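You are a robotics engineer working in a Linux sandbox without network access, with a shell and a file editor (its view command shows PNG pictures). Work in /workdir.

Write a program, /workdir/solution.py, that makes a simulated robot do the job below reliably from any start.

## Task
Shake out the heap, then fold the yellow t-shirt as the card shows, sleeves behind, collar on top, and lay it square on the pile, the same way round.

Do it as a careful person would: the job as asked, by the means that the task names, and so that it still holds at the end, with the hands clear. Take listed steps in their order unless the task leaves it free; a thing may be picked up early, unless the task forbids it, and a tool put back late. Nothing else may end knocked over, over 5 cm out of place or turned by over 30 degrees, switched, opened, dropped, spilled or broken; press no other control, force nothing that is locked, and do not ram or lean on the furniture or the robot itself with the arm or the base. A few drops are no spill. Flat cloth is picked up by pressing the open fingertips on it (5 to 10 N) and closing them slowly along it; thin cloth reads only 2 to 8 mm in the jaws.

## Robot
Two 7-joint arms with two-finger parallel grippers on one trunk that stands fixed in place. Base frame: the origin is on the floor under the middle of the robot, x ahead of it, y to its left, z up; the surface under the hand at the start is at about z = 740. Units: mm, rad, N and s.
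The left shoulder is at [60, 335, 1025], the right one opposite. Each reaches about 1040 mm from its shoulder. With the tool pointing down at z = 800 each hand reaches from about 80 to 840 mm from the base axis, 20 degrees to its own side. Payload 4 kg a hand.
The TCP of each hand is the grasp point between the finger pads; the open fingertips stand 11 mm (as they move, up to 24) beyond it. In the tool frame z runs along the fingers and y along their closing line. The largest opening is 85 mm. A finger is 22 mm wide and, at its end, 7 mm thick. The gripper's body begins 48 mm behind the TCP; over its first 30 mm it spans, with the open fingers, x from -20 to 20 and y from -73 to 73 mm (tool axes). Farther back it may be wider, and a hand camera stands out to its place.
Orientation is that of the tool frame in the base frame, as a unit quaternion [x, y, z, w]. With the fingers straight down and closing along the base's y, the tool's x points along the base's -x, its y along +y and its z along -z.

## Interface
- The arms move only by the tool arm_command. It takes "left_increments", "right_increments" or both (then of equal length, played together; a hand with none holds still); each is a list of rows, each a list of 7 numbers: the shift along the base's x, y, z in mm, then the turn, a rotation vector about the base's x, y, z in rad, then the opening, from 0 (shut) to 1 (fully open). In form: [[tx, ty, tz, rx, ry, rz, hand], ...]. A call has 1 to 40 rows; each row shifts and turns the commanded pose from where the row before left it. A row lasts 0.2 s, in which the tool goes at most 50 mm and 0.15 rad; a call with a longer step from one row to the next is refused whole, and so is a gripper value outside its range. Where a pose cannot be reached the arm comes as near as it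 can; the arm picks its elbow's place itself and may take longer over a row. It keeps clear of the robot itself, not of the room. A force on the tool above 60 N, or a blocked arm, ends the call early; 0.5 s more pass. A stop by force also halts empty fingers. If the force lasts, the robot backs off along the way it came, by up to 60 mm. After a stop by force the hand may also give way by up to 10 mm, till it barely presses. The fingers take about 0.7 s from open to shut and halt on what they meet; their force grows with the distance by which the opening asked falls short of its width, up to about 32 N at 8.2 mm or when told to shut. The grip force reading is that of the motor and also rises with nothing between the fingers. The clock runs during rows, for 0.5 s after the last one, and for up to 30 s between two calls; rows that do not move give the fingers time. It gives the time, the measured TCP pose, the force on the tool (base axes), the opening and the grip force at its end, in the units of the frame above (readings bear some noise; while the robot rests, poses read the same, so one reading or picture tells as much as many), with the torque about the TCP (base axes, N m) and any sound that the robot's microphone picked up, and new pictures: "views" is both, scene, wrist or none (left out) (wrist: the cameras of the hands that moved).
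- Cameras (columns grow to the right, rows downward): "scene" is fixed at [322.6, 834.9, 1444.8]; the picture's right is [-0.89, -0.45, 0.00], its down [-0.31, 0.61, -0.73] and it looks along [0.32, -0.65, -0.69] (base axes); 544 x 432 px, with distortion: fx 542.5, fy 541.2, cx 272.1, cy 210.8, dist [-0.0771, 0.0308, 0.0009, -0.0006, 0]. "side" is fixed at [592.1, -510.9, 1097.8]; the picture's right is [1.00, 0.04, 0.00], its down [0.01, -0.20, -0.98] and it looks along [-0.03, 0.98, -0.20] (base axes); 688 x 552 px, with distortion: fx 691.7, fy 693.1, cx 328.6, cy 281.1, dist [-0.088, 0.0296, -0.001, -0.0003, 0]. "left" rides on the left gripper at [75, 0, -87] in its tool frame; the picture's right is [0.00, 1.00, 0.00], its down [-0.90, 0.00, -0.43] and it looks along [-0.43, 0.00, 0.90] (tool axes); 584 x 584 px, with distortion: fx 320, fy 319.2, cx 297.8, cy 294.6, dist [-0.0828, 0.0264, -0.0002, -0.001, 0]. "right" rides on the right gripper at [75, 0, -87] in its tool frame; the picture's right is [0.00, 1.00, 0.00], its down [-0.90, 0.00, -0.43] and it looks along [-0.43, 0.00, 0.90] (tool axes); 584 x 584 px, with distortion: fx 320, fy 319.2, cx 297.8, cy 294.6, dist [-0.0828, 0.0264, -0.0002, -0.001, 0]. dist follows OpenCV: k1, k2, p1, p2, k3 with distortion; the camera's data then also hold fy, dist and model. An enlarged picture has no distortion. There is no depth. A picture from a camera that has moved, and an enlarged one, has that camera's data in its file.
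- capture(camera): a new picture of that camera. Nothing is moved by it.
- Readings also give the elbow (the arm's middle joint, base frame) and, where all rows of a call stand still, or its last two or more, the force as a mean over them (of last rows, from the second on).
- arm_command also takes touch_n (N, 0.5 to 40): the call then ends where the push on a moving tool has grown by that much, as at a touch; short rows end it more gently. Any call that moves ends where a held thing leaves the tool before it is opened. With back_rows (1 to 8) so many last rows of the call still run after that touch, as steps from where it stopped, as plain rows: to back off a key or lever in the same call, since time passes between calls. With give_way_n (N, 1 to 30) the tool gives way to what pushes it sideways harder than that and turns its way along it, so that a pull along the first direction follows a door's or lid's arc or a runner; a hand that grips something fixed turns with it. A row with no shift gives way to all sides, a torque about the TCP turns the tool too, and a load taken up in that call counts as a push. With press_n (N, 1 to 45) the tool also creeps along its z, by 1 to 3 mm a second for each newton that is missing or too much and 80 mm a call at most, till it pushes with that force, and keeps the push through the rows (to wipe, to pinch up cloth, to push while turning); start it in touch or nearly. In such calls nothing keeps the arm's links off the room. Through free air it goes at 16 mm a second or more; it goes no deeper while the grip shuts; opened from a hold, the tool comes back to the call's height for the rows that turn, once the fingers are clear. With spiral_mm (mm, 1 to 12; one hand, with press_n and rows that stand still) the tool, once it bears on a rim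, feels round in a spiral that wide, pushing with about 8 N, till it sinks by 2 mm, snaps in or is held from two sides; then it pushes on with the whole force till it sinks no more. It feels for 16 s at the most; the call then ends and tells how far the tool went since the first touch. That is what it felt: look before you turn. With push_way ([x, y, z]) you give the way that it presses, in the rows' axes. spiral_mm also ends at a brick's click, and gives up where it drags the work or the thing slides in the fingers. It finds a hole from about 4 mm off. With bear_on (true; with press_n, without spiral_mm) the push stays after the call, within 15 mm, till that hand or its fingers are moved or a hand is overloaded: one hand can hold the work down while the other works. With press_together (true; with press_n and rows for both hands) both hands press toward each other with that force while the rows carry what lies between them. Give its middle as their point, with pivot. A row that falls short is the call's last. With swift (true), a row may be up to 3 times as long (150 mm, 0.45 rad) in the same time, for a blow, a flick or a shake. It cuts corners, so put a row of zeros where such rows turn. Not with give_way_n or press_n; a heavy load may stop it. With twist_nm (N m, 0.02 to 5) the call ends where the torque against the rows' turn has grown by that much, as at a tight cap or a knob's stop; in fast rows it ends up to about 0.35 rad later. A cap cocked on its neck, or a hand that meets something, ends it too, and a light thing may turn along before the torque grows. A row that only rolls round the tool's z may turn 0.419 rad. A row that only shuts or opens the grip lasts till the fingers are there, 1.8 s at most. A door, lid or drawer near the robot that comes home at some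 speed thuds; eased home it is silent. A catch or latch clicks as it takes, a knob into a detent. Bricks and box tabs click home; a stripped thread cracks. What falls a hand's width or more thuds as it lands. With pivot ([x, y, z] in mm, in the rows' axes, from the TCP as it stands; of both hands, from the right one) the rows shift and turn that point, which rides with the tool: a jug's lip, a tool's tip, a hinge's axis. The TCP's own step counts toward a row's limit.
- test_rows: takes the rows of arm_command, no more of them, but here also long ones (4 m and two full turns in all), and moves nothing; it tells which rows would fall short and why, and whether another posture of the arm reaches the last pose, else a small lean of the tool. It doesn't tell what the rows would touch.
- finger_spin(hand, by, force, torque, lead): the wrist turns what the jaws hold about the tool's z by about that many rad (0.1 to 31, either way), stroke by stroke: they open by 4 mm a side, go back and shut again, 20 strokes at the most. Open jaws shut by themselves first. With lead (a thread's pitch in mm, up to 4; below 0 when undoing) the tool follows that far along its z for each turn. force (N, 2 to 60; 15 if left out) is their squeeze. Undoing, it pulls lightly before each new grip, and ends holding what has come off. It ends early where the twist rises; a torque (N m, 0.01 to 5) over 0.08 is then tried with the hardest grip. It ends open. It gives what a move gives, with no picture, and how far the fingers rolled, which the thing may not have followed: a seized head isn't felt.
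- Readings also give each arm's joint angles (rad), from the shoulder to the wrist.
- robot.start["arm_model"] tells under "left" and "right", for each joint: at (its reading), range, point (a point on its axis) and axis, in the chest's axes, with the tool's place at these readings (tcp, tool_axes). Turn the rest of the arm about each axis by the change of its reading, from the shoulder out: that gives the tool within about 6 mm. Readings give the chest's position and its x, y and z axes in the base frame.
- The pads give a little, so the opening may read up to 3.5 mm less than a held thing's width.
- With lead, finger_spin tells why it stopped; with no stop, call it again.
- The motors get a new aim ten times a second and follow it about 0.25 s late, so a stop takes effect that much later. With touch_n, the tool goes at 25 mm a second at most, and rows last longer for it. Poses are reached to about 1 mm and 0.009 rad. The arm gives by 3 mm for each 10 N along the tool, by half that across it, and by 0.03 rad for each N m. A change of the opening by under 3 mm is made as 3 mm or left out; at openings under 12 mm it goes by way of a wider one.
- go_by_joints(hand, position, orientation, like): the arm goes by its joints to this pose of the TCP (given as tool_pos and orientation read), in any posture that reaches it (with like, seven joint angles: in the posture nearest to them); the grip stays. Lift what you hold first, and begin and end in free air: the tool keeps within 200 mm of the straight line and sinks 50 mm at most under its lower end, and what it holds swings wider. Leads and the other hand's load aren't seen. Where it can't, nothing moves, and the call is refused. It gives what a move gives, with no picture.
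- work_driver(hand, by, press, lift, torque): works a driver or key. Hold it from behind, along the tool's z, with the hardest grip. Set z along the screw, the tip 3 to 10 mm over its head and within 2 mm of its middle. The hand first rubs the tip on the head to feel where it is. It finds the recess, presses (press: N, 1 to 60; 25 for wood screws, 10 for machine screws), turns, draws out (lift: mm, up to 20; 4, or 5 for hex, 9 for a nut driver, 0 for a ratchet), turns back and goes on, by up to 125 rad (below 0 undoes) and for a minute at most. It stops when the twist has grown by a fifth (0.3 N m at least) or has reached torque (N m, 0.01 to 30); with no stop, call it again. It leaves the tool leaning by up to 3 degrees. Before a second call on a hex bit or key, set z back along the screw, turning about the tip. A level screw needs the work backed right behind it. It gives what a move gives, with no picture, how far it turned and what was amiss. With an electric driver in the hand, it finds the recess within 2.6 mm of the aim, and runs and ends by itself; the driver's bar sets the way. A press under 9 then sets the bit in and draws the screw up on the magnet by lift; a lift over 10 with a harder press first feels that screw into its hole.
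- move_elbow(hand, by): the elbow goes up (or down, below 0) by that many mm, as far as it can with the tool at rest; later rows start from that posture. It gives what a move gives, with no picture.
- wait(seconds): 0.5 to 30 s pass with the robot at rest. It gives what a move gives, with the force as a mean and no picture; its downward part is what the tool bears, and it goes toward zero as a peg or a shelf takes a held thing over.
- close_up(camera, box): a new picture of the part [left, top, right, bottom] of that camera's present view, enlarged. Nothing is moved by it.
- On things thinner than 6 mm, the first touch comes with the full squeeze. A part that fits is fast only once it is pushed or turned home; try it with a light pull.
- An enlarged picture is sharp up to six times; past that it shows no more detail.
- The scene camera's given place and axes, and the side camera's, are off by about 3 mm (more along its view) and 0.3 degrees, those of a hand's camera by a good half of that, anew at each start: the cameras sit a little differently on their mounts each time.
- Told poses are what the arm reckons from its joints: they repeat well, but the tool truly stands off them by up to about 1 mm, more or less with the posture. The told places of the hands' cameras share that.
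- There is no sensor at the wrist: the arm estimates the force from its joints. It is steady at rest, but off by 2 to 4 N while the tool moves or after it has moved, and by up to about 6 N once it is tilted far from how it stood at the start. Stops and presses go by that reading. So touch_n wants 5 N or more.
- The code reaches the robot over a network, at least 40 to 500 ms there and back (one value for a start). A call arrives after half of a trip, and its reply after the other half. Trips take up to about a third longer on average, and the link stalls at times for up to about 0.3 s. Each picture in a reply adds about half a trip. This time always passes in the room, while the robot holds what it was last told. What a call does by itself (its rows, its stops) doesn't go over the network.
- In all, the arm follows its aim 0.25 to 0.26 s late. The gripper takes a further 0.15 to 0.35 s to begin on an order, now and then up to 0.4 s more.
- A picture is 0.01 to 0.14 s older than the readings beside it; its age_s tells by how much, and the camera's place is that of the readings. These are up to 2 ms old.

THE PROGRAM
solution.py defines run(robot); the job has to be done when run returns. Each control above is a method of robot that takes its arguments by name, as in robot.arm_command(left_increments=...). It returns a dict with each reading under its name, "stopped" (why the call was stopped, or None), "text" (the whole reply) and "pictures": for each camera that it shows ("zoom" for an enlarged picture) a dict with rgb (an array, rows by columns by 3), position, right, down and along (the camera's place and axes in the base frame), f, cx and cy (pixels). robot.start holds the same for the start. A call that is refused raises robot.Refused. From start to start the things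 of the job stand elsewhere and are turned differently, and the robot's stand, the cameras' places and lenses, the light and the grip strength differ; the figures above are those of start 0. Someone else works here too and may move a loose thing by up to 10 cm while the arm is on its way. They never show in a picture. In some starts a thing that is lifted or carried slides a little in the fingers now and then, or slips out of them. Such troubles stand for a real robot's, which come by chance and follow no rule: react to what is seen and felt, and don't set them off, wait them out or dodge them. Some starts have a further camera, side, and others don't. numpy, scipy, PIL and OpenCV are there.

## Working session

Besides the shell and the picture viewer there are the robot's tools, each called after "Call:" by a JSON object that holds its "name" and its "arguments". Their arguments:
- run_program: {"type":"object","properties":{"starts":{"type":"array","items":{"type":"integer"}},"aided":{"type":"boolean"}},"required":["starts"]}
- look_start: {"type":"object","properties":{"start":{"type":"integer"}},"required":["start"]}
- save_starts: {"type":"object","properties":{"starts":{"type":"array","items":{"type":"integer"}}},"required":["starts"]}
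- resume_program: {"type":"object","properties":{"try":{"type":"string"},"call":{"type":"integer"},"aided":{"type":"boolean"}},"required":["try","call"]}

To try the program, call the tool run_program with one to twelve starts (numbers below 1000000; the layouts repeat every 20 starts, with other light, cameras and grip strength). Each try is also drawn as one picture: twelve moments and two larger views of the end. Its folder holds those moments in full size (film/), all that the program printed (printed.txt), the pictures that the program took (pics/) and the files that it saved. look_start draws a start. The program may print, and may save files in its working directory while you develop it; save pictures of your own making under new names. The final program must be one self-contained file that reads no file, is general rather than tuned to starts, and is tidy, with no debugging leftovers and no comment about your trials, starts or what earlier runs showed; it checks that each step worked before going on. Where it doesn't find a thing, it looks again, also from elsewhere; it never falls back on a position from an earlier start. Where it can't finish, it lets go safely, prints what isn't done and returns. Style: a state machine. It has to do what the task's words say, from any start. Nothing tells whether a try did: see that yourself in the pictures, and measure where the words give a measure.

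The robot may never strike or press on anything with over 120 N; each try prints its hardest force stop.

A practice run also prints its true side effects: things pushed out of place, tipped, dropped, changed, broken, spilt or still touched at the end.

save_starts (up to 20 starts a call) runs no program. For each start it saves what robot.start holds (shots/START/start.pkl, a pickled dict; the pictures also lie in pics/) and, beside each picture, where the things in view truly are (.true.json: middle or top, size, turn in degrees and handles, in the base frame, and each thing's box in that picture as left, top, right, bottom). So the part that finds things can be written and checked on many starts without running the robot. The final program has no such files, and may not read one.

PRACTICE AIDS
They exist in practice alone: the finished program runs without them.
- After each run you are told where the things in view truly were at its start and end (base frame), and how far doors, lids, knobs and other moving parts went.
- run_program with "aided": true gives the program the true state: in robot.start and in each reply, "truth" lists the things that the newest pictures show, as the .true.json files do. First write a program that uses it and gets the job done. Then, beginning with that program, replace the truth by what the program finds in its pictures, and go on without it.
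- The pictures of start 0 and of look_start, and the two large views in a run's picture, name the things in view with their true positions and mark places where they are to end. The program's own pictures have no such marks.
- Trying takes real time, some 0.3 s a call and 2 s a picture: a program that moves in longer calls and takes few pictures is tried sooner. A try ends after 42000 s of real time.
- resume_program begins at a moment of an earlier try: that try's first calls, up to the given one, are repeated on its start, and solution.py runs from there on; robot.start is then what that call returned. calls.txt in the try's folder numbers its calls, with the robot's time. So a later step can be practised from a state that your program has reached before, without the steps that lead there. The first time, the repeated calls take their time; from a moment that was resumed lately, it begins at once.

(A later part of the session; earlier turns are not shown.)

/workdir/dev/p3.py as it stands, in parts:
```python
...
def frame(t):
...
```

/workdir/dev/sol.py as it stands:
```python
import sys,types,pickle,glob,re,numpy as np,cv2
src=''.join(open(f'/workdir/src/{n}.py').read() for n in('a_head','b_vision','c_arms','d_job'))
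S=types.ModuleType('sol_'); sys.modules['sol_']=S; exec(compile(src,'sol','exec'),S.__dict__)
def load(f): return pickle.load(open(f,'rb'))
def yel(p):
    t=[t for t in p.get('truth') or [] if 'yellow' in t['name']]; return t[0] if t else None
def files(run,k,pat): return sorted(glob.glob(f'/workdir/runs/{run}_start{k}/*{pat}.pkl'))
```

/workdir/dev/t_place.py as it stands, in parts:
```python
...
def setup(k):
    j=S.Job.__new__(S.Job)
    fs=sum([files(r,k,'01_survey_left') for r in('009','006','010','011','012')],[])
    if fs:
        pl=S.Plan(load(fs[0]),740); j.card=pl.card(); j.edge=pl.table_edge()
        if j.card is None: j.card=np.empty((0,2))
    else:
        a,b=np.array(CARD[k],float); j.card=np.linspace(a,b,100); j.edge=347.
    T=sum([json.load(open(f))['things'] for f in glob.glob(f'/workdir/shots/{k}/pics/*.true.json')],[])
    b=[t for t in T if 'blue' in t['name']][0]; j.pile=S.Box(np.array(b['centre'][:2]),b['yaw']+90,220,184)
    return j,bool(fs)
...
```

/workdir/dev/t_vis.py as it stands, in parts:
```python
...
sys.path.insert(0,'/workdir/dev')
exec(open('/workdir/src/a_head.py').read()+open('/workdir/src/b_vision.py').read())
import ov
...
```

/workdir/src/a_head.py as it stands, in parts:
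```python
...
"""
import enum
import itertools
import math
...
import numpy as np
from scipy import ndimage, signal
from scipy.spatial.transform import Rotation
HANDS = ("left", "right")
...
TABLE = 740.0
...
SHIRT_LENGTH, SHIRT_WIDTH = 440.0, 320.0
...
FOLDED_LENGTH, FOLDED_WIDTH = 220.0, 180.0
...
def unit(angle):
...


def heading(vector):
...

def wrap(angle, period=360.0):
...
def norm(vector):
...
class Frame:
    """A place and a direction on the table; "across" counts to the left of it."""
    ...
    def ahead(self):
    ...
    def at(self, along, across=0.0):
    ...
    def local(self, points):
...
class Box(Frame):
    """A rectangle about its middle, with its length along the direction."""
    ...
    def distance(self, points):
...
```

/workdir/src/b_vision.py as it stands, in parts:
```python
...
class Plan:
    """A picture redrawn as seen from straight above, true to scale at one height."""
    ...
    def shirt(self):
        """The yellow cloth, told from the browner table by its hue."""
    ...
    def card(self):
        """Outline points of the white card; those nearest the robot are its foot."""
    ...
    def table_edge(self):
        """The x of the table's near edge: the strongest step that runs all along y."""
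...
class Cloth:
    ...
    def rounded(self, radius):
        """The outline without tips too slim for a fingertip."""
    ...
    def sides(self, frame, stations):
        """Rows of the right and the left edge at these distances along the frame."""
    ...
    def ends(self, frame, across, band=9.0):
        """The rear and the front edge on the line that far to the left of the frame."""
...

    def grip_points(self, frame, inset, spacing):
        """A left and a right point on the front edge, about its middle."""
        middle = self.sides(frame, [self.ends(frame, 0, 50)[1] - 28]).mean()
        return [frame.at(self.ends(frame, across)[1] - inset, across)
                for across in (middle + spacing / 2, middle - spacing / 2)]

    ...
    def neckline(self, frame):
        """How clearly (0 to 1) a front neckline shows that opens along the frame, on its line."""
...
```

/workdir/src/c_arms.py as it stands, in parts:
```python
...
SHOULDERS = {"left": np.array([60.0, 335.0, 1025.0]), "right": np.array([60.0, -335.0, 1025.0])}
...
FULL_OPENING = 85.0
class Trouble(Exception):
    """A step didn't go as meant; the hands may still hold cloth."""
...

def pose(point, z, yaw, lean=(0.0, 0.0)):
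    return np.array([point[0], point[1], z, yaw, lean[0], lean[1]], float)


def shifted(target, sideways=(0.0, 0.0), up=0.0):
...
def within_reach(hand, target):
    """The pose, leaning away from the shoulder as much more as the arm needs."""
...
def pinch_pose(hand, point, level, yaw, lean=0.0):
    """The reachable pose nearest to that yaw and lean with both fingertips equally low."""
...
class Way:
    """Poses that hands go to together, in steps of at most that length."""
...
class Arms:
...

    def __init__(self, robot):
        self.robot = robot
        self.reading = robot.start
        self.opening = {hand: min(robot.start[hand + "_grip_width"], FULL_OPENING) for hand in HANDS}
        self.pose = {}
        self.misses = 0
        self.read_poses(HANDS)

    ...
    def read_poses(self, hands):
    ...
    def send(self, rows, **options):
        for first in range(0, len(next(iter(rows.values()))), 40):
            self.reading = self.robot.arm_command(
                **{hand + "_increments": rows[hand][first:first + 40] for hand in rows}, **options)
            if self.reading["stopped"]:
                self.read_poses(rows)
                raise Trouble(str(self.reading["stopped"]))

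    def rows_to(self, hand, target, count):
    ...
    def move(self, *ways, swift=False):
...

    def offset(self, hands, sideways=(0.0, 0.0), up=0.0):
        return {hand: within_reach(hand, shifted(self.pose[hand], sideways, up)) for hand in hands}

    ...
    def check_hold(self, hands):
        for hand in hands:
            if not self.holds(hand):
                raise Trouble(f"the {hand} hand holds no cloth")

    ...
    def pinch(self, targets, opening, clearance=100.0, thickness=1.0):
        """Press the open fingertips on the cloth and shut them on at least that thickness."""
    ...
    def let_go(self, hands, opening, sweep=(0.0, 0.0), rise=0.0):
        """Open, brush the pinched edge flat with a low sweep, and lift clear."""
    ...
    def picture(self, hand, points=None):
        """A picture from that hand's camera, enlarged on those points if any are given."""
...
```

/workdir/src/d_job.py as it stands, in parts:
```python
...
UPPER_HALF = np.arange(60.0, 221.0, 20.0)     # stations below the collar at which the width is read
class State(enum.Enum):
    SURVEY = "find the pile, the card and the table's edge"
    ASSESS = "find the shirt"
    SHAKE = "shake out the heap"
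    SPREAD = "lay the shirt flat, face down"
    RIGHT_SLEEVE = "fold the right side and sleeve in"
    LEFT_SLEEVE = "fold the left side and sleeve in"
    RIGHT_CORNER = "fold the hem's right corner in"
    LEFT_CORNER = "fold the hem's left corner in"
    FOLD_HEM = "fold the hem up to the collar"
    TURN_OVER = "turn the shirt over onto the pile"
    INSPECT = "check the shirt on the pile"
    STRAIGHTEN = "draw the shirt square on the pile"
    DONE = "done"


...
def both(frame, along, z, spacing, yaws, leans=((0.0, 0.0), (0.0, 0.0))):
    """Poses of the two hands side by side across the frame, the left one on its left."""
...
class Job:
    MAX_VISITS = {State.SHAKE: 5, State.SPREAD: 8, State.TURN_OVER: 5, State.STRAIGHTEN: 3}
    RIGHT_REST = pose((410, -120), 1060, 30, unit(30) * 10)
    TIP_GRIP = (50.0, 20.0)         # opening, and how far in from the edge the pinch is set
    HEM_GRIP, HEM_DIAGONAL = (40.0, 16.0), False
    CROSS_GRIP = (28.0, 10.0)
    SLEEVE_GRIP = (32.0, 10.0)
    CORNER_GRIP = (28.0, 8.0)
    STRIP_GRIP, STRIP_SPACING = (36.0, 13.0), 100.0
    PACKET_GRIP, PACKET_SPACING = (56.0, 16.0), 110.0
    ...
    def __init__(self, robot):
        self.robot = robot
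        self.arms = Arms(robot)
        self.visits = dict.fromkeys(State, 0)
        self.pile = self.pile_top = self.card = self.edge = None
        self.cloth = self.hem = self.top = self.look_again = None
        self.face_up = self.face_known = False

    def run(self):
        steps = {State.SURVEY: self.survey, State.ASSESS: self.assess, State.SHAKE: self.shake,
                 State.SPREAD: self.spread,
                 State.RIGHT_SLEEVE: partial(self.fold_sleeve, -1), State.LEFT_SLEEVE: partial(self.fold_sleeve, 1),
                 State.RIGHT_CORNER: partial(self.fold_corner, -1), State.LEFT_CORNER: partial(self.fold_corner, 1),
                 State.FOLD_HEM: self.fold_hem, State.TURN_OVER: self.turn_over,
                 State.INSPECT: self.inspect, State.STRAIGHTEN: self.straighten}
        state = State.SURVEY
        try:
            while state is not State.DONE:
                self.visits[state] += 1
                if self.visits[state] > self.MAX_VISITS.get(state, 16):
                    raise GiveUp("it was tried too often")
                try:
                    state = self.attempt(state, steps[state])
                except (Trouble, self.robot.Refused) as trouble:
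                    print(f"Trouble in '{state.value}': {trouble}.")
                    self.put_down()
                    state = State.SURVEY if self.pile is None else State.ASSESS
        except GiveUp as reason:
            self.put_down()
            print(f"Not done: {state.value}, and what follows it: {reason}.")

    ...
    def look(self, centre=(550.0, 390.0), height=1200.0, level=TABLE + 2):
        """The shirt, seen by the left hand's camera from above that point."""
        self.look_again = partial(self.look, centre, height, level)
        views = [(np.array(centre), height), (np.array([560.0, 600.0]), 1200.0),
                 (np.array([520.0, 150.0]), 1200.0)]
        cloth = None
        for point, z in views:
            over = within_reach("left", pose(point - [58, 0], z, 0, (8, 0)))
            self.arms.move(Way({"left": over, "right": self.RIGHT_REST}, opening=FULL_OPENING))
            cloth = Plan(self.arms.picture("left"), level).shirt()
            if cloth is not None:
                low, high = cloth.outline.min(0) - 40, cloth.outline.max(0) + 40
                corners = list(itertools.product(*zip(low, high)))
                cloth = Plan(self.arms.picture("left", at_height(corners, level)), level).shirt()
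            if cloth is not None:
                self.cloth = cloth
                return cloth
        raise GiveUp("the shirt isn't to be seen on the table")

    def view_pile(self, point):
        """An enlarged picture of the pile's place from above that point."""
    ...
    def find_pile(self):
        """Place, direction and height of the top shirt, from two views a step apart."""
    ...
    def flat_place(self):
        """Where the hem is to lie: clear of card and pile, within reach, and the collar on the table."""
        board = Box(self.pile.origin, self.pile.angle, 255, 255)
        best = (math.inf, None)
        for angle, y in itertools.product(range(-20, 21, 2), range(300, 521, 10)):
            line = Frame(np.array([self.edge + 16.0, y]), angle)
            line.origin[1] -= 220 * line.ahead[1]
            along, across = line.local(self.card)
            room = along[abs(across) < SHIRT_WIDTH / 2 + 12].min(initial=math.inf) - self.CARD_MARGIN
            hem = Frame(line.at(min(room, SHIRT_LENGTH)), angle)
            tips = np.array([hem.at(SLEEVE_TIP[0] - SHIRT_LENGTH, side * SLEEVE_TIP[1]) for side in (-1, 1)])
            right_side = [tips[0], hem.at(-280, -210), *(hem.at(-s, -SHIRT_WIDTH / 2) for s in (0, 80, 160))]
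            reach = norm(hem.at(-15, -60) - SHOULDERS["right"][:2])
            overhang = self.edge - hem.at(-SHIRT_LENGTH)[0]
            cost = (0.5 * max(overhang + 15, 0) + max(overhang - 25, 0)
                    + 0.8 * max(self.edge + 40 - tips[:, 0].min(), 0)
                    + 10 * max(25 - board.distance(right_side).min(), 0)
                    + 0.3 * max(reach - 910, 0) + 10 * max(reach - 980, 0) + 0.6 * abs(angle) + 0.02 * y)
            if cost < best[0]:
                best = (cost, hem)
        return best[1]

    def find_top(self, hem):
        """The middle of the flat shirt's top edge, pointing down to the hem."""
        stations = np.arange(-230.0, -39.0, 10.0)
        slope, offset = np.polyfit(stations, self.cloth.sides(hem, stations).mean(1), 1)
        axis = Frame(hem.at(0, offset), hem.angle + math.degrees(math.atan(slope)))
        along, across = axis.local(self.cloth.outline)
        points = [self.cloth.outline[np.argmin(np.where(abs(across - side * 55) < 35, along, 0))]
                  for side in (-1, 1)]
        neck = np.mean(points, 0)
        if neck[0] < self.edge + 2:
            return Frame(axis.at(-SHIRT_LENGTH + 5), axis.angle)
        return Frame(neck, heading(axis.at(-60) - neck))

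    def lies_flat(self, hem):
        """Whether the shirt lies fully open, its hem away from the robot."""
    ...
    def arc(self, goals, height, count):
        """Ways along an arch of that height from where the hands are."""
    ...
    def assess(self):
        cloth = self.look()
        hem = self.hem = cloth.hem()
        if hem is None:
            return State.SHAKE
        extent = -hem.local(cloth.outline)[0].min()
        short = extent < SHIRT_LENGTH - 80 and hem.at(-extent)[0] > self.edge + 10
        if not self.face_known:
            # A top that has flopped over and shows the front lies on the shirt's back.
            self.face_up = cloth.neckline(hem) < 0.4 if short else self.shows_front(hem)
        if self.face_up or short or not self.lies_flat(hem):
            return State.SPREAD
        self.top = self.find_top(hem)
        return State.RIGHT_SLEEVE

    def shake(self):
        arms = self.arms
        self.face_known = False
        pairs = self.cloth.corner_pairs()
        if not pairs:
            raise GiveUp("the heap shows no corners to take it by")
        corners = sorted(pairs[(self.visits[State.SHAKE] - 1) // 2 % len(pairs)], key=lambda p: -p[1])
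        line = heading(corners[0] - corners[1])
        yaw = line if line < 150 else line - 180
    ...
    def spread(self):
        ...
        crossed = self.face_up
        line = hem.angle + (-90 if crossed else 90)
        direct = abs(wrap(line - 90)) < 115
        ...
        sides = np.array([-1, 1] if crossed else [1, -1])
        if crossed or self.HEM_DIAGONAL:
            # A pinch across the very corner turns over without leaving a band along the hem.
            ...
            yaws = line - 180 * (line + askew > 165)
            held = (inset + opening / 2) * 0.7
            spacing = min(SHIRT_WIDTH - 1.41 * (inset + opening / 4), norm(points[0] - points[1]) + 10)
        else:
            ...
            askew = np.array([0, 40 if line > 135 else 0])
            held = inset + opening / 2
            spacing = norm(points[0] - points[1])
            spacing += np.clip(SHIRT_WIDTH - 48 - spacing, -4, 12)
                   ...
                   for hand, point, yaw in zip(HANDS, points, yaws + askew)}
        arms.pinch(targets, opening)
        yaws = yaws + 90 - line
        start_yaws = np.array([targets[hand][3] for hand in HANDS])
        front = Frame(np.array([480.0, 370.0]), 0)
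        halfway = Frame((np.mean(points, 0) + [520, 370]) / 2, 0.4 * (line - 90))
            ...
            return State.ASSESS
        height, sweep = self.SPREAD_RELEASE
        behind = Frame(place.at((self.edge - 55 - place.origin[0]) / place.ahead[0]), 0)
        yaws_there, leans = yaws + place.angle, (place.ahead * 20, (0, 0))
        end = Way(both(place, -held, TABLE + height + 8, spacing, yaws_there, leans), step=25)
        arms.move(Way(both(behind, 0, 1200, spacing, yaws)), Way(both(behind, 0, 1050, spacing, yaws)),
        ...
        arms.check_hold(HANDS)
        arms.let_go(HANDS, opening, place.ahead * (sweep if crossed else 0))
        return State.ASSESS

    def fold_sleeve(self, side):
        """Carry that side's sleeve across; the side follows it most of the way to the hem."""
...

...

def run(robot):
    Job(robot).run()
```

```bash
cd /workdir/dev; sed -i "s/fs=sum(\[files(r,k,'01_survey_left') for r in('009','006','010','011','012')\],\[\])/fs=sum([files(r,k+d,'01_survey_left') for r in('012','011','009','006') for d in(0,20,40)],[])/" t_place.py
cat > t_place3.py <<'E'
from t_place import *
def fp(j,w,s0):
    board=S.Box(j.pile.origin,j.pile.angle,255,255); best=(1e9,None)
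    for angle,y in itertools.product(range(-20,21,2),range(300,521,10)):
        line=S.Frame(np.array([j.edge+16.,y]),angle); line.origin[1]-=220*line.ahead[1]
        along,across=line.local(j.card); room=along[abs(across)<172].min(initial=1e9)-10
        hem=S.Frame(line.at(min(room,440)),angle)
        tips=np.array([hem.at(-350,s*245) for s in(-1,1)])
        rs=[tips[0],hem.at(-280,-210),*(hem.at(-s,-160) for s in(0,80,160))]
        over=j.edge-hem.at(-440)[0]
        st=S.norm(hem.at(-15,-325)-S.SHOULDERS['right'][:2])-711
        reach=S.norm(hem.at(-15,-60)-S.SHOULDERS['right'][:2])
        cost=(0.5*max(over+15,0)+0.6*max(over-35,0)+0.8*max(j.edge+40-tips[:,0].min(),0)+10*max(25-board.distance(rs).min(),0)
              +w*max(st-s0,0)+10*max(reach-975,0)+0.4*abs(angle)+0.02*y)
        if cost<best[0]: best=(cost,hem,over,tips[:,0].min()-j.edge,st,y)
    return best
for k in range(20):
    j,real=setup(k); o=[]
    p=j.flat_place(); t=S.pinch_pose('right',p.at(-13,-55),743,p.angle+90,16)
    o.append('%3d ov%3d ask%3d'%(p.angle,round(j.edge-p.at(-440)[0]),round(t[3]-p.angle-90)))
    for w,s0 in((.3,10),(.6,20),(1,20)):
        c,p,ov,tip,st,y=fp(j,w,s0); t=S.pinch_pose('right',p.at(-13,-55),743,p.angle+90,16)
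        o.append('%3d y%3d ov%3d tip%3d st%4d ask%3d ln%2d'%(p.angle,y,ov,tip,st,t[3]-p.angle-90,S.norm(t[4:])))
    print(f'{k:2d}{"*" if real else " "}',' | '.join(o))
E
python3 t_place3.py
```

```text
 0*  -4 ov 31 ask-12 |  -4 y360 ov 30 tip 41 st  40 ask-12 ln54 |  -4 y360 ov 30 tip 41 st  40 ask-12 ln54 |  -6 y360 ov 34 tip 29 st  24 ask -6 ln55
 1* -18 ov 11 ask -6 | -18 y490 ov 11 tip -1 st  30 ask -6 ln63 | -18 y480 ov 14 tip -4 st  22 ask -3 ln64 | -18 y480 ov 14 tip -4 st  22 ask -3 ln64
 2* -12 ov-16 ask -6 | -14 y360 ov-16 tip 44 st   8 ask -3 ln53 | -12 y350 ov-16 tip 53 st  19 ask -6 ln53 | -12 y350 ov-16 tip 53 st  19 ask -6 ln53
 3* -12 ov 25 ask-12 | -12 y470 ov 24 tip 12 st  48 ask-12 ln63 | -12 y430 ov 32 tip  4 st  19 ask -6 ln55 | -12 y430 ov 32 tip  4 st  19 ask -6 ln55
 4*   0 ov 62 ask-12 |   0 y370 ov 62 tip 28 st  41 ask-12 ln53 |   0 y370 ov 62 tip 28 st  41 ask-12 ln53 |   0 y370 ov 62 tip 28 st  41 ask-12 ln53
 5* -12 ov-10 ask -6 | -12 y350 ov-11 tip 48 st  11 ask -3 ln56 | -12 y360 ov-12 tip 49 st  17 ask -6 ln53 | -12 y360 ov-12 tip 49 st  17 ask -6 ln53
 6*  -2 ov  2 ask-18 |  -8 y350 ov 16 tip 38 st  20 ask -6 ln54 |  -8 y350 ov 16 tip 38 st  20 ask -6 ln54 |  -8 y350 ov 16 tip 38 st  20 ask -6 ln54
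 7* -18 ov  3 ask -6 | -18 y480 ov  6 tip  3 st  26 ask -3 ln66 | -18 y470 ov  9 tip  0 st  18 ask -3 ln60 | -18 y470 ov  9 tip  0 st  18 ask -3 ln60
 8* -12 ov-14 ask -6 | -14 y380 ov-12 tip 40 st  14 ask -3 ln57 | -14 y390 ov-12 tip 40 st  19 ask -6 ln56 | -14 y390 ov-12 tip 40 st  19 ask -6 ln56
 9*  -2 ov  8 ask-15 |  -6 y310 ov 15 tip 48 st  14 ask -6 ln49 |  -6 y310 ov 15 tip 48 st  14 ask -6 ln49 |  -6 y310 ov 15 tip 48 st  14 ask -6 ln49
10   -8 ov 24 ask -6 |  -6 y350 ov 28 tip 35 st  22 ask -9 ln50 |  -6 y350 ov 28 tip 35 st  22 ask -9 ln50 |  -8 y360 ov 23 tip 31 st  17 ask -6 ln54
11*   2 ov 25 ask-18 |  -2 y330 ov 35 tip 45 st  31 ask-12 ln48 |  -2 y330 ov 35 tip 45 st  31 ask-12 ln48 |  -4 y330 ov 39 tip 33 st  15 ask -9 ln46
12* -10 ov  8 ask -6 | -10 y360 ov  7 tip 38 st  15 ask -6 ln52 | -10 y360 ov  7 tip 38 st  15 ask -6 ln52 | -10 y360 ov  7 tip 38 st  15 ask -6 ln52
13*  -2 ov 42 ask-12 |  -2 y360 ov 41 tip 39 st  41 ask-12 ln54 |  -4 y350 ov 42 tip 29 st  22 ask -9 ln50 |  -4 y350 ov 42 tip 29 st  22 ask -9 ln50
14*  -6 ov 20 ask -9 |  -6 y330 ov 20 tip 43 st  19 ask -9 ln48 |  -6 y330 ov 20 tip 43 st  19 ask -9 ln48 |  -6 y330 ov 20 tip 43 st  19 ask -9 ln48
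15*  -2 ov 26 ask-12 |  -4 y330 ov 27 tip 44 st  26 ask -9 ln52 |  -4 y330 ov 27 tip 44 st  26 ask -9 ln52 |  -4 y330 ov 27 tip 44 st  26 ask -9 ln52
16* -10 ov  9 ask -6 | -10 y340 ov  8 tip 37 st   6 ask -6 ln48 | -10 y340 ov  8 tip 37 st   6 ask -6 ln48 | -10 y340 ov  8 tip 37 st   6 ask -6 ln48
17*   0 ov 26 ask-18 |  -4 y340 ov 31 tip 40 st  30 ask -9 ln54 |  -4 y340 ov 31 tip 40 st  30 ask -9 ln54 |  -6 y320 ov 32 tip 31 st   7 ask -3 ln52
18*   6 ov 26 ask-27 |  -2 y330 ov 40 tip 40 st  29 ask -9 ln52 |  -2 y330 ov 40 tip 40 st  29 ask -9 ln52 |  -4 y320 ov 41 tip 31 st  11 ask -6 ln50
19*   0 ov 80 ask -9 |   0 y370 ov 80 tip 10 st  27 ask -9 ln52 |   0 y370 ov 80 tip 10 st  27 ask -9 ln52 |   0 y370 ov 80 tip 10 st  27 ask -9 ln52
```

```bash
cd /workdir; for k in 41 51 58 59 45 49; do grep -h "  pile .*edge\|assess RIGHT" runs/012_start$k/log.txt | cut -c1-140; done; ls runs/012_start59 | head -3; cd dev; python3 - <<'E'
from t_place import *
for r,k in (('012',59),('011',39),('006',19)):
    pl=S.Plan(load(files(r,k,'01_survey_left')[0]),740); c=pl.card()
    print(r,k,pl.table_edge(),[ (y,int(c[abs(c[:,1]-y)<10][:,0].min(initial=999))) for y in range(160,620,50)])
E
```

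```text
     pile ([506, -5], 10.8, 217, 181) 796.9 edge 348.0 place ([755, 431], -18.0)
     assess RIGHT_SLEEVE hem ([754, 427], -19.1) face_up False top ([340, 561], -17.6)
     pile ([600, -14], 15.9, 220, 185) 795.0 edge 345.0 place ([760, 336], 2.0)
     assess RIGHT_SLEEVE hem ([780, 334], 4.3) face_up False top ([345, 312], 3.0)
     pile ([606, -13], 7.2, 217, 182) 801.2 edge 348.0 place ([759, 369], 6.0)
     assess RIGHT_SLEEVE hem ([788, 370], 7.8) face_up False top ([357, 317], 6.9)
     pile ([552, -1], -6.6, 219, 184) 798.2 edge 348.0 place ([721, 410], 8.0)
     assess RIGHT_SLEEVE hem ([747, 412], 9.7) face_up False top ([318, 345], 8.7)
     pile ([556, -4], 2.9, 217, 182) 802.2 edge 346.0 place ([786, 296], -12.0)
     assess RIGHT_SLEEVE hem ([806, 294], -11.5) face_up False top ([370, 384], -11.6)
     pile ([624, -36], 3.0, 218, 183) 796.6 edge 346.0 place ([778, 313], -2.0)
     assess RIGHT_SLEEVE hem ([804, 307], -0.5) face_up False top ([360, 315], -0.8)
01_survey_left.pkl
02_survey_right.pkl
03_survey_right.pkl
012 59 348.0 [(160, 836), (210, 816), (260, 800), (310, 785), (360, 770), (410, 756), (460, 740), (510, 725), (560, 710), (610, 749)]
011 39 348.0 [(160, 833), (210, 815), (260, 801), (310, 786), (360, 772), (410, 757), (460, 743), (510, 726), (560, 712), (610, 751)]
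006 19 347.0 [(160, 831), (210, 815), (260, 800), (310, 785), (360, 770), (410, 756), (460, 740), (510, 725), (560, 710), (610, 753)]
```

```bash
cd /workdir; for f in runs/01[12]*/log.txt; do echo "$(dirname $f | cut -c6-) $(grep -h '^     pile' $f | sed 's/ edge.*//; s/     pile//' | tr '\n' ' ')"; done; cd dev; cat > t_axis.py <<'E'
from sol import *
run=sys.argv[1]
for k in sys.argv[2].split(','):
    fs=files(run,k,'fold_hem_leftzoom')
    if not fs: continue
    L=open(f'/workdir/runs/{run}_start{k}/log.txt').read()
    m=re.findall(r'strip top \(\[(-?\d+), (-?\d+)\], (-?[\d.]+)\)',L)[-1]; top=S.Frame(np.array([float(m[0]),float(m[1])]),float(m[2]))
    p=load(fs[-1]); c=S.Plan(p,754).shirt(); t=yel(p)
    end=c.ends(top,0,50)[1]; st=np.arange(end-170,end-19,10.); sd=c.sides(top,st)
    sl,of=np.polyfit(st,sd.mean(1),1); mid=top.at(end,of+sl*end)
    fe=np.polyfit(np.arange(-60,61,15.),[c.ends(top,top.local(mid)[1]+a)[1] for a in np.arange(-60,61,15.)],1)[0]
    true=S.heading(mid-np.array(t['neck'][:2]))
    fin=files(run,k,'inspect_rightzoom'); s=''
    if fin:
        q=load(fin[0]); cc=S.Plan(q,812).shirt(); pm=re.findall(r'pile \(\[(-?\d+), (-?\d+)\], (-?[\d.]+)',L)[-1]; pile=S.Frame(np.array([float(pm[0]),float(pm[1])]),float(pm[2]))
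        s='final neck across %d'%pile.local(np.array(yel(q)['neck'][:2]))[1]
    print(k,'top %.1f  midline %+.1f  fold-normal %+.1f  true neck axis %+.1f'%(top.angle,np.degrees(np.arctan(sl)),-np.degrees(np.arctan(fe)),true-top.angle),'fold at',round(end),'mid across',round(top.local(mid)[1]),'neck',np.round(top.local(np.array(t['neck'][:2]))),s)
E
python3 t_axis.py 012 40,41,42,44,45,47,48,49,51,52,58,59; python3 t_axis.py 011 22,23,24,26,27,33,34,36,37,39
```

```text
011_start21  ([507, -10], 9.5, 226, 215) 788.6 
011_start22  ([611, -3], 9.6, 218, 182) 800.4  ([611, -4], 9.9, 217, 182) 800.6 
011_start23  ([612, -5], -16.8, 220, 185) 792.7  ([612, -5], -16.9, 218, 184) 795.5 
011_start24  ([534, -3], -7.5, 220, 185) 790.9  ([534, -4], -7.2, 219, 185) 791.1 
011_start26  ([598, -10], 17.3, 219, 184) 797.6  ([598, -10], 17.3, 218, 184) 798.0 
011_start27  ([604, 0], 24.2, 218, 182) 795.1  ([604, 0], 24.2, 218, 183) 795.1 
011_start29  ([629, -36], 3.5, 218, 183) 800.1 
011_start33  ([525, -2], 15.6, 218, 182) 800.5  ([525, -2], 15.6, 218, 182) 800.7 
011_start34  ([574, -5], -20.1, 219, 183) 792.1  ([573, -5], -20.3, 219, 183) 793.4 
011_start36  ([593, 2], -7.8, 219, 183) 793.8  ([593, 2], -8.2, 218, 183) 795.0 
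011_start37  ([608, -13], 2.9, 218, 183) 801.4  ([608, -12], 2.4, 219, 185) 800.0 
011_start39  ([554, -5], -6.5, 219, 183) 797.8  ([554, -4], -7.0, 219, 183) 797.0 
012_start40  ([509, -26], -2.3, 217, 181) 797.1  ([510, -27], -1.8, 218, 181) 795.8 
012_start41  ([506, -5], 10.8, 217, 181) 796.9  ([506, -5], 11.2, 218, 182) 796.4 
012_start42  ([610, -4], 9.9, 218, 183) 793.5 
012_start44  ([537, -4], -7.2, 219, 184) 796.8  ([537, -4], -7.2, 218, 183) 798.6 
012_start45  ([556, -4], 2.9, 217, 182) 802.2  ([557, -3], 2.4, 219, 183) 798.1 
012_start47  ([603, -2], 25.2, 220, 188) 794.8  ([604, -4], 26.1, 220, 188) 795.7 
012_start48  ([573, 0], -9.3, 218, 184) 796.5  ([573, 0], -8.9, 217, 183) 798.6 
012_start49  ([624, -36], 3.0, 218, 183) 796.6  ([624, -36], 3.0, 220, 184) 792.5 
012_start51  ([600, -14], 15.9, 220, 185) 795.0  ([600, -14], 15.6, 219, 185) 796.3 
012_start52  ([504, 0], 5.3, 219, 183) 797.1 
012_start58  ([606, -13], 7.2, 217, 182) 801.2  ([607, -13], 7.6, 218, 183) 798.7 
012_start59  ([552, -1], -6.6, 219, 184) 798.2  ([552, -1], -6.5, 219, 184) 797.9 
40 top 1.8  midline -2.1  fold-normal +1.4  true neck axis -2.4 fold at 225 mid across -1 neck [30.  7.] final neck across 2
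41 top -16.9  midline -2.7  fold-normal -1.5  true neck axis -5.2 fold at 218 mid across -6 neck [ 8. 13.] final neck across 3
42 top -12.6  midline -1.0  fold-normal -2.3  true neck axis -0.2 fold at 222 mid across -2 neck [33. -2.] 
44 top 1.8  midline +1.1  fold-normal -1.1  true neck axis +3.4 fold at 202 mid across 2 neck [57. -7.] final neck across 19
45 top -9.9  midline -5.9  fold-normal -0.9  true neck axis -1.3 fold at 219 mid across -12 neck [21. -8.] final neck across 5
47 top -16.1  midline +0.2  fold-normal +4.7  true neck axis +0.4 fold at 224 mid across -2 neck [18. -3.] final neck across -10
48 top -9.2  midline -1.5  fold-normal -0.5  true neck axis -0.9 fold at 226 mid across -9 neck [26. -6.] final neck across 4
49 top -2.4  midline -0.7  fold-normal +1.5  true neck axis +2.2 fold at 231 mid across 6 neck [38. -1.] final neck across -6
51 top 6.4  midline -0.4  fold-normal +2.5  true neck axis +0.7 fold at 220 mid across 0 neck [14. -3.] final neck across 10
52 top -9.4  midline -1.9  fold-normal -1.2  true neck axis +4.6 fold at 217 mid across -5 neck [ 28. -20.] 
58 top 7.7  midline -11.0  fold-normal -5.0  true neck axis -12.1 fold at 199 mid across -31 neck [-15.  15.] final neck across 44
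59 top 16.0  midline -1.6  fold-normal +4.2  true neck axis -2.5 fold at 225 mid across 2 neck [16. 11.] final neck across 21
22 top -12.0  midline -1.1  fold-normal +1.8  true neck axis +0.9 fold at 229 mid across -5 neck [33. -8.] final neck across -7
23 top -11.1  midline +0.1  fold-normal -2.4  true neck axis +4.9 fold at 236 mid across -2 neck [ 23. -21.] final neck across -30
24 top -0.2  midline +1.2  fold-normal +6.5  true neck axis -0.9 fold at 224 mid across 7 neck [43. 10.] final neck across 19
26 top -7.3  midline -3.2  fold-normal +1.2  true neck axis -4.3 fold at 232 mid across -12 neck [26.  3.] final neck across 14
27 top -19.5  midline +1.4  fold-normal -4.7  true neck axis +4.6 fold at 240 mid across 4 neck [ 23. -13.] final neck across -41
33 top -9.0  midline -0.9  fold-normal +6.2  true neck axis +4.1 fold at 219 mid across 3 neck [ 42. -10.] final neck across 3
34 top -7.3  midline +1.9  fold-normal +1.2  true neck axis +6.7 fold at 228 mid across 0 neck [ 38. -22.] final neck across -10
36 top -10.3  midline +1.0  fold-normal +2.0  true neck axis +2.3 fold at 226 mid across -2 neck [ 17. -10.] final neck across -12
37 top -4.1  midline -3.9  fold-normal +2.5  true neck axis +2.2 fold at 226 mid across -7 neck [ 10. -15.] final neck across -11
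39 top -1.0  midline -1.4  fold-normal +3.6  true neck axis +0.5 fold at 231 mid across 0 neck [42. -1.] final neck across -25
```

```bash
cd /workdir; rm -rf src_012; cp -r src src_012; python3 - <<'E'
import re
p='/workdir/src/d_job.py'; s=open(p).read()
def rep(a,b,cnt=1):
    global s
    assert s.count(a)>=1,a
    if cnt==1: assert s.count(a)==1,a
    s=s.replace(a,b)
def between(a,b,new):
    global s
    i=s.index(a); j=s.index(b,i); s=s[:i]+new+s[j:]

between('    RIGHT_SLEEVE = ','    FOLD_HEM = ','''    FOLD_CORNER = "fold a side in at the hem"
    FOLD_SLEEVE = "fold a side in with its sleeve"
''')
rep('''    STRAIGHTEN = "draw''','''    LAY_AGAIN = "lift the shirt and lay it on the pile again"
    STRAIGHTEN = "draw''')
between('    MAX_VISITS = ','    def __init__','''    MAX_VISITS = {State.SHAKE: 5, State.SPREAD: 8, State.TURN_OVER: 5}
    RIGHT_REST = pose((410, -120), 1060, 30, unit(30) * 10)
    TIP_GRIP = (50.0, 20.0)         # opening, and how far in from the edge the pinch is set
    HEM_GRIP = (40.0, 16.0)
    CROSS_GRIP = (28.0, 10.0)
    SLEEVE_GRIP = (32.0, 10.0)
    CORNER_GRIP = (28.0, 8.0)
    STRIP_GRIP, STRIP_SPACING = (36.0, 13.0), 110.0
    PACKET_GRIP, PACKET_SPACING = (56.0, 16.0), 110.0
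    NUDGE_GRIP = (36.0, 10.0)
    SHAKE_SPACING = 440.0
    SHAKE_PATH = ((165, 1175), (175, 1080), (310, 910), (450, 815), (570, 790))
    CARD_MARGIN = 10.0
    HALF_WIDTH = {-1: 86.0, 1: 84.0}
    SIDE_APEX = (0.42, 1.0)
    SIDE_RELEASE = 40.0
    SIDE_GIVE, CORNER_GIVE = 7.0, 4.0
    CORNER_APEX, CORNER_RELEASE = 48.0, (15.0, 26.0)
    HEM_FOLD, HEM_BEND = 218.0, 15.0
    HEM_RELEASE = (30.0, 34.0)
    PACKET_TILTS, PACKET_TOE = (-15.0, 20.0), 12.0
    PILE_LEAN, PILE_FAR, PILE_DIP, PILE_BOW, PILE_NEAR = 30.0, 150.0, 20.0, 30.0, -121.0
    PILE_RELEASE = (26.0, 30.0, 4.0)

''')
rep('''        self.face_up = self.face_known = False
''','''        self.side = self.crease = self.flat_tip = None
        self.face_up = self.face_known = self.rumpled = False
''')
between('                 State.SPREAD: self.spread,','        state = State.SURVEY','''                 State.SPREAD: self.spread, State.FOLD_CORNER: self.fold_corner,
                 State.FOLD_SLEEVE: self.fold_sleeve, State.FOLD_HEM: self.fold_hem,
                 State.TURN_OVER: self.turn_over, State.INSPECT: self.inspect,
                 State.LAY_AGAIN: self.lay_again, State.STRAIGHTEN: self.straighten}
''')
rep('''            cloth = Plan(self.arms.picture("left"), level).shirt()
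            if cloth is not None:
                low,''','''            self.arms.unwind()
            cloth = Plan(self.arms.picture("left"), level).shirt()
            if cloth is not None:
                low,''')
between('            reach = norm(hem.at(-15, -60)','            if cost < best','''            reach, wrist = (norm(hem.at(-15, across) - SHOULDERS["right"][:2]) for across in (-60, -325))
            overhang = self.edge - hem.at(-SHIRT_LENGTH)[0]
            cost = (0.5 * max(overhang + 15, 0) + 0.6 * max(overhang - 35, 0)
                    + 0.8 * max(self.edge + 40 - tips[:, 0].min(), 0)
                    + 10 * max(25 - board.distance(right_side).min(), 0)
                    + 0.6 * max(wrist - 730, 0) + 10 * max(reach - 975, 0) + 0.4 * abs(angle) + 0.02 * y)
''')
between('        stations = np.arange(-230.0, -39.0, 10.0)','        along, across = axis.local','''        axis = self.cloth.middle_line(hem, np.arange(-230.0, -39.0, 10.0))
''')
between('        if self.face_up or short or not','    def shake(self)','''        if self.face_up or short or self.rumpled or not self.lies_flat(hem):
            return State.SPREAD
        self.top = self.find_top(hem)
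        return self.begin_side(-1)

''')
rep('if crossed or self.HEM_DIAGONAL:','if crossed:')
rep('''            held = (inset + opening / 2) * 0.7
''','''            held, sweep = (inset + opening / 2) * 0.7 + 30, 30
''')
rep('''            held = inset + opening / 2
            spacing = norm(points[0]''','''            held, sweep = inset + opening / 2, 0
            spacing = norm(points[0]''')
rep('''        arms.pinch(targets, opening)
        yaws = yaws + 90 - line
''','''        arms.pinch(targets, opening)
        self.rumpled = crossed
        yaws = yaws + 90 - line
''')
rep('''        height, sweep = self.SPREAD_RELEASE
''','')
rep('TABLE + height + 8, spacing','TABLE + 12, spacing')
rep('place.ahead * (sweep if crossed else 0)','place.ahead * sweep')
between('    def fold_sleeve(self, side)','def run(robot)','''    def begin_side(self, side):
        """Note, while that side still lies flat, the line to fold it on and its sleeve's tip."""
        self.side = side
        stations = np.arange(200.0, 381.0, 10.0)
        slope, offset = np.polyfit(stations, self.cloth.sides(self.top, stations)[:, max(side, 0)], 1)
        seam = Frame(self.top.at(0, offset), self.top.angle + math.degrees(math.atan(slope)))
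        self.crease = Frame(seam.at(0, side * (self.HALF_WIDTH[side] - SHIRT_WIDTH / 2)), seam.angle)
        self.flat_tip = self.sleeve_tip()
        return State.FOLD_CORNER

    def sleeve_tip(self):
        outline = self.cloth.rounded(10)
        outline = outline[(self.top.local(outline)[0] < 230) & (outline[:, 0] > self.edge + 25)]
        return outline[np.argmax(outline @ self.crease.left * self.side)]

    def beyond_crease(self, stations):
        """How far the side in hand reaches out past its fold line."""
        return self.side * self.cloth.sides(self.crease, stations)[:, max(self.side, 0)]

    def next_fold(self):
        """Look, and tell what is still to be folded in."""
        length = self.look().ends(self.crease, -self.side * 40, 20)[1]
        if self.beyond_crease([length - 25]).max() > 35:
            return State.FOLD_CORNER
        if self.beyond_crease(UPPER_HALF).max() > 35:
            return State.FOLD_SLEEVE
        if self.side < 0:
            return self.begin_side(1)
        self.top = self.cloth.middle_line(self.top, UPPER_HALF)
        if abs(np.median(np.ptp(self.cloth.sides(self.top, UPPER_HALF), axis=1)) - FOLDED_WIDTH) > 50:
            raise Trouble("the sides didn't fold in to the card's width")
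        return State.FOLD_HEM

    def carry_edge(self, ways, opening, sweep=(0.0, 0.0)):
        """Carry what the left hand holds and let go; the next look tells if it slipped out early."""
        with contextlib.suppress(Slipped):
            self.arms.move(*ways)
        self.arms.let_go(["left"], opening, sweep)
        return self.next_fold()

    def fold_corner(self):
        crease, side = self.crease, self.side
        out = crease.left * side
        opening, inset = self.grip(self.CORNER_GRIP)
        outline = self.cloth.rounded(6)
        station = crease.local(outline[np.argmax(outline @ (out + crease.ahead))])[0] - 9
        radius = self.beyond_crease([station])[0] - inset
        self.arms.pinch({"left": pinch_pose("left", crease.at(station, side * radius), TABLE, crease.angle, 28)},
                        opening)
        height, sweep = self.CORNER_RELEASE
        goal = pose(crease.at(station - 5, side * (2 * self.CORNER_GIVE - radius)), TABLE + height,
                    crease.angle, crease.ahead * 22 + out * 35)
        return self.carry_edge(self.arc({"left": goal}, self.CORNER_APEX, 8), opening, -out * sweep)

    def fold_sleeve(self):
        crease, side = self.crease, self.side
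        out = crease.left * side
        opening, inset = self.grip(self.SLEEVE_GRIP)
        board = Box(self.pile.origin, self.pile.angle, 250, 250)
        tip = self.sleeve_tip()
        while board.distance(tip + out * (opening / 2 - inset)) < 18:
            inset += 3
        self.arms.pinch({"left": pinch_pose("left", tip - out * inset, TABLE, crease.angle)}, opening)
        # Folding the corner drags the sleeve along; it belongs opposite to where it lay flat.
        start = (self.flat_tip if side * crease.local(tip)[1] > 90 else tip) - out * inset
        radius = side * crease.local(start)[1] - self.SIDE_GIVE
        share, rise = self.SIDE_APEX
        path = ((0.3 * share, 0.65 * rise * radius), (share, rise * radius), (1, self.SIDE_RELEASE))
        return self.carry_edge([Way({"left": pose(start - out * 2 * radius * part, TABLE + z, crease.angle)}, step=28)
                                for part, z in path], opening)

    def fold_hem(self):
        arms, top = self.arms, self.top
        opening, inset = self.grip(self.STRIP_GRIP)
        points = self.cloth.grip_points(top, inset, self.STRIP_SPACING)
        targets = {hand: pinch_pose(hand, point, TABLE + 3, top.angle + 90, tilt)
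                   for hand, point, tilt in zip(HANDS, points, self.PACKET_TILTS)}
        arms.pinch(targets, opening)
        height, sweep = self.HEM_RELEASE
        held_at = top.local(np.mean(points, 0))[0] - opening / 2
        goals = {}
        for hand, side, tilt in zip(HANDS, (1, -1), self.PACKET_TILTS):
            place = top.at(2 * self.HEM_FOLD - held_at + self.HEM_BEND, side * (self.STRIP_SPACING / 2 - 1))
            yaw = 2 * (top.angle + 90) - targets[hand][3]
            goals[hand] = within_reach(hand, pose(place, TABLE + height, yaw, unit(yaw) * tilt))
        arms.move(*self.arc(goals, 145 - height / 2, 12))
        arms.check_hold(HANDS)
        arms.let_go(HANDS, opening, top.ahead * -sweep)
        cloth = self.look(top.at(FOLDED_LENGTH / 2), 1130, TABLE + 14)
        if abs(cloth.box(top.angle).length - FOLDED_LENGTH) > 60:
            raise Trouble("the hem didn't come to lie at the collar")
        return State.TURN_OVER

    def take_fold(self, toward_fold, level, grip, thickness=1.0):
        """Pinch the packet's fold with both hands; tells its middle line and the hands' poses."""
        opening, inset = grip
        fold = self.cloth.ends(toward_fold, 0, 50)[1]
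        axis = self.cloth.middle_line(toward_fold, fold - np.arange(20.0, 171.0, 10.0))
        points = sorted(self.cloth.grip_points(axis, inset, self.PACKET_SPACING), key=lambda p: -p[1])
        targets = {hand: pinch_pose(hand, point, level, wrap(axis.angle, 180) + 90, tilt)
                   for hand, point, tilt in zip(HANDS, points, self.PACKET_TILTS)}
        self.arms.pinch(targets, opening, thickness=thickness)
        return axis, targets

    def lay_on_pile(self, toward_fold, level):
        """Lift the packet by its fold and draw it onto the pile from the far side."""
        arms, pile = self.arms, self.pile
        opening, inset = self.PACKET_GRIP
        axis, targets = self.take_fold(toward_fold, level, self.PACKET_GRIP, 1.0 if arms.misses else 4.0)
        left, right = (targets[hand][:2] for hand in HANDS)
        grip = Frame((left + right) / 2, wrap(axis.angle, 180))
        tilts = np.array([targets[hand][4:] @ grip.left for hand in HANDS])
        skew = (left - right) @ axis.ahead
        held = inset + opening / 2
        hanging = FOLDED_LENGTH + 10 - held
        high = self.pile_top + hanging + 35

        def over(frame, along, z, collar, toe=1.0, lean=0.0):
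            """The hands' poses with the collar lying behind (-1), below (0) or ahead of them (1)."""
            leans = [frame.left * tilt + frame.ahead * lean
                     for tilt in tilts + np.array([-1, 1]) * self.PACKET_TOE * toe]
            poses = both(frame, along, z, self.PACKET_SPACING, [frame.angle + 90] * 2, leans)
            # Each hand keeps its own distance from the collar, so that the shirt hangs plumb.
            turn = math.pi / 2 * collar
            return {hand: shifted(poses[hand], frame.ahead * -math.sin(turn) * side * skew / 2,
                                  math.cos(turn) * side * skew / 2) for hand, side in zip(HANDS, (1, -1))}

        collar = -round(axis.ahead @ grip.ahead)
        arms.move(Way(over(grip, 8 * collar, level + 37, collar, 0), step=18),
                  Way(over(grip, 50 * collar, level + 132, collar / 2, 0.5)),
                  Way(over(grip, 70 * collar, high, 0)), Way(over(pile, self.PILE_FAR, high, 0), step=35))
        arms.check_hold(HANDS)
        self.hovering()
        # The ends dip behind the pile; its edge then draws both halves taut.
        height, sweep, rise = self.PILE_RELEASE
        first, last = np.array([self.PILE_FAR, hanging - self.PILE_DIP]), np.array([held + self.PILE_NEAR, height])
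        ways = []
        for part in np.linspace(0, 1, 9):
            along, z = first + (last - first) * part + [0, 0.63 * self.PILE_BOW * math.sin(math.pi * part)]
            ways.append(Way(over(pile, along, self.pile_top + z, part, lean=self.PILE_LEAN * part), step=20))
        arms.move(*ways)
        arms.check_hold(HANDS)
        arms.let_go(HANDS, opening, pile.ahead * -sweep, rise)
        return State.INSPECT

    def turn_over(self):
        self.find_pile()
        self.arms.move(Way({"right": self.RIGHT_REST}))
        return self.lay_on_pile(self.top, TABLE + 8)

    def hovering(self):
        pass

    def look_on_pile(self):
        self.look_again = self.look_on_pile
        self.arms.move(Way({"left": pose((450, 420), 1050, 45)}, opening=FULL_OPENING))
        self.cloth = Plan(self.view_pile(self.pile.origin), self.pile_top + 16).shirt()
        if self.cloth is None:
            raise Trouble("the shirt isn't on the pile")
        return self.cloth

    def inspect(self):
        cloth = self.look_on_pile()
        box = cloth.box(self.pile.angle)
        along, across = self.pile.local(box.origin)
        turn = wrap(box.angle - self.pile.angle)
        print(f"On the pile: {box.width:.0f} x {box.length:.0f}, at {along:.0f}, {across:.0f},"
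              f" turn {turn:.0f}; neck {cloth.neckline(self.pile):.2f}.")
        if max(abs(along), abs(across), 2 * abs(turn)) > 8 and self.visits[State.STRAIGHTEN] < 2:
            return State.STRAIGHTEN
        return State.DONE

    def lay_again(self):
        box = self.cloth.box(self.pile.angle + 180)
        return self.lay_on_pile(box, self.pile_top + 10)

    def straighten(self):
        """Take the shirt by its fold and draw it to the pile's middle."""
        arms, pile = self.arms, self.pile
        box = self.cloth.box(pile.angle)
        grip = self.grip(self.NUDGE_GRIP)
        _, targets = self.take_fold(Frame(box.origin, box.angle + 180), self.pile_top + 10, grip)
        goal, turn = Frame(pile.at(7), pile.angle), wrap(pile.angle - box.angle)
        goals = {hand: pose(goal.at(*box.local(target[:2])), arms.pose[hand][2] + 10, target[3] + turn, target[4:])
                 for hand, target in targets.items()}
        arms.move(Way(arms.offset(HANDS, up=10), step=10), Way(goals, step=6), Way(goals))
        arms.let_go(HANDS, grip[0], pile.ahead * -16, 4)
        return State.INSPECT


''')
open(p,'w').write(s)

p='/workdir/src/b_vision.py'; s=open(p).read()
rep('''    def grip_points(self''','''    def middle_line(self, frame, stations):
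        """That frame, moved to lie midway between the edges at these distances along it."""
        slope, offset = np.polyfit(stations, self.sides(frame, stations).mean(1), 1)
        return Frame(frame.at(0, offset), frame.angle + math.degrees(math.atan(slope)))

    def grip_points(self''')
open(p,'w').write(s)

p='/workdir/src/a_head.py'; s=open(p).read()
rep('import enum\n','import contextlib\nimport enum\n')
rep('from scipy import ndimage, signal','from scipy import ndimage')
open(p,'w').write(s)

p='/workdir/src/c_arms.py'; s=open(p).read()
rep('''def pose(point''','''class Slipped(Trouble):
    """Cloth left a hand before it was opened."""


def pose(point''')
rep('''                raise Trouble(str(self.reading["stopped"]))
''','''                slipped = "left the tool" in self.reading["text"]
                raise (Slipped if slipped else Trouble)(str(self.reading["stopped"]))
''')
rep('''                raise Trouble(f"the {hand} hand holds no cloth")''','''                raise Slipped(f"the {hand} hand holds no cloth")''')
rep('''    def offset(self''','''    def unwind(self):
        """In free air, bring an arm that has wound itself round back to its first posture."""
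        for hand in HANDS:
            first, now = (reading[hand + "_joint angles"] for reading in (self.robot.start, self.reading))
            if np.abs(np.subtract(now, first))[:6].max() > 1.5:
                with contextlib.suppress(self.robot.Refused):
                    self.reading = self.robot.go_by_joints(
                        hand=hand, position=list(self.reading[hand + "_tool_pos"]),
                        orientation=list(self.reading[hand + "_orientation"]), like=list(first))
                self.read_poses([hand])

    def offset(self''')
open(p,'w').write(s)
E
grep -n "signal" src/*.py; cat dev/fake.py
```

```text
# dry-run harness: kinematic stand-in for the robot, to catch coding errors and reach/collision trouble before a slow run
import pickle, json, sys, os, numpy as np, copy
from scipy.spatial.transform import Rotation as Rot
class Refused(Exception): pass
SH={'left':np.array([60,333,1025.]),'right':np.array([60,-333,1025.])}
def spheres(h,p,q):
    x,y,z=q.apply(np.eye(3)); W=p-309.5*z; d=W-SH[h]; L=np.linalg.norm(d); e=d/L
    a=(L*L+420.8**2-314.4**2)/(2*L); up=np.array([0,0,1.])-e*e[2]; up/=np.linalg.norm(up)
    E=SH[h]+a*e+up*np.sqrt(max(420.8**2-a*a,0)); S=[]
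    for A,B,r,nm in((SH[h]-[0,0,150],SH[h],48,'base'),(SH[h],E,48,'upper'),(E,W,42,'fore'),(W,p-100*z,42,'wrist'),(p-70*z-25*y,p-70*z+25*y,30,'palm'),(p-40*z,p+10*z,18,'finger')):
        S+=[(A+(B-A)*f,r,nm) for f in np.linspace(0,1,9)]
    S+=[(p+75*x-92*z,24,'cam'),(p+58*x-170*z,34,'vis')]
    f=(W-E)/np.linalg.norm(W-E); bend=np.arccos(np.clip(f@z,-1,1))
    o=f-z*(f@z); j7=np.degrees(np.arctan2(o@y,o@x))
    return S,L,bend,j7
class Fake:
    Refused=Refused
    def __init__(s,k):
        s.start=pickle.load(open(f'/workdir/shots/{k}/start.pkl','rb'))
        s.start['truth']=json.load(open(f'/workdir/shots/{k}/pics/000_right.true.json'))['things']+json.load(open(f'/workdir/shots/{k}/pics/000_left.true.json'))['things']
        s.st=copy.copy(s.start); s.st['text']=''; s.n=0
    def arm_command(s,**kw):
        st=copy.copy(s.st); k=3 if kw.get('swift') else 1
        R={h:kw.get(h+'_increments') for h in SH}; n={len(r) for r in R.values() if r is not None}; assert len(n)==1; n=n.pop(); assert 1<=n<=40
        p={h:np.array(st[h+'_tool_pos']) for h in SH}; q={h:Rot.from_quat(st[h+'_orientation']) for h in SH}; warn={}
        for i in range(n):
            S={}
            for h in SH:
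                if R[h] is not None:
                    r=R[h][i]; assert np.linalg.norm(r[:3])<=50*k and np.linalg.norm(r[3:6])<=.15*k and 0<=r[6]<=1,r
                    p[h]=p[h]+r[:3];q[h]=Rot.from_rotvec(r[3:6])*q[h]; st[h+'_grip_width']=max(3,85*r[6])
                S[h],L,bend,j7=spheres(h,p[h],q[h])
                if L>727: warn[h+' reach']=round(L)
                if bend>2.04: warn[h+' bend']=round(bend,2)
                if bend<.2 and bend<warn.get(h+' sing',9): warn[h+' sing']=round(bend,2)
                if abs(j7)>172 and s.n>0: warn[h+' j7']=round(j7)
                for c,r,nm in S[h][36:]:
                    if nm in('cam','vis','palm') and c[2]-r<745 and c[0]>330: warn[h+' low '+nm]=round(c[2]-r)
            A=np.array([c for c,_,_ in S['left']]);B=np.array([c for c,_,_ in S['right']])
            D=np.linalg.norm(A[:,None]-B[None],axis=2)-np.array([r for _,r,_ in S['left']])[:,None]-np.array([r for _,r,_ in S['right']])[None]
            a,b=np.unravel_index(D.argmin(),D.shape)
            if D.min()<25 and D.min()<warn.get('gap',(99,))[0]: warn['gap']=(round(D.min()),S['left'][a][2],S['right'][b][2],i,n)
        for h in SH: st[h+'_tool_pos']=[round(float(x),2) for x in p[h]];st[h+'_orientation']=list(q[h].as_quat())
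        st['text']=('WARN '+str(warn)) if warn else ''
        st['time_s']+=.2*n+.5; s.st=st; s.n+=1; return st
    def capture(s,camera): return s.st
    def close_up(s,camera,box): return {'pictures':{'zoom':s.st['pictures'][camera]}}
    def wait(s,seconds): return s.st
```

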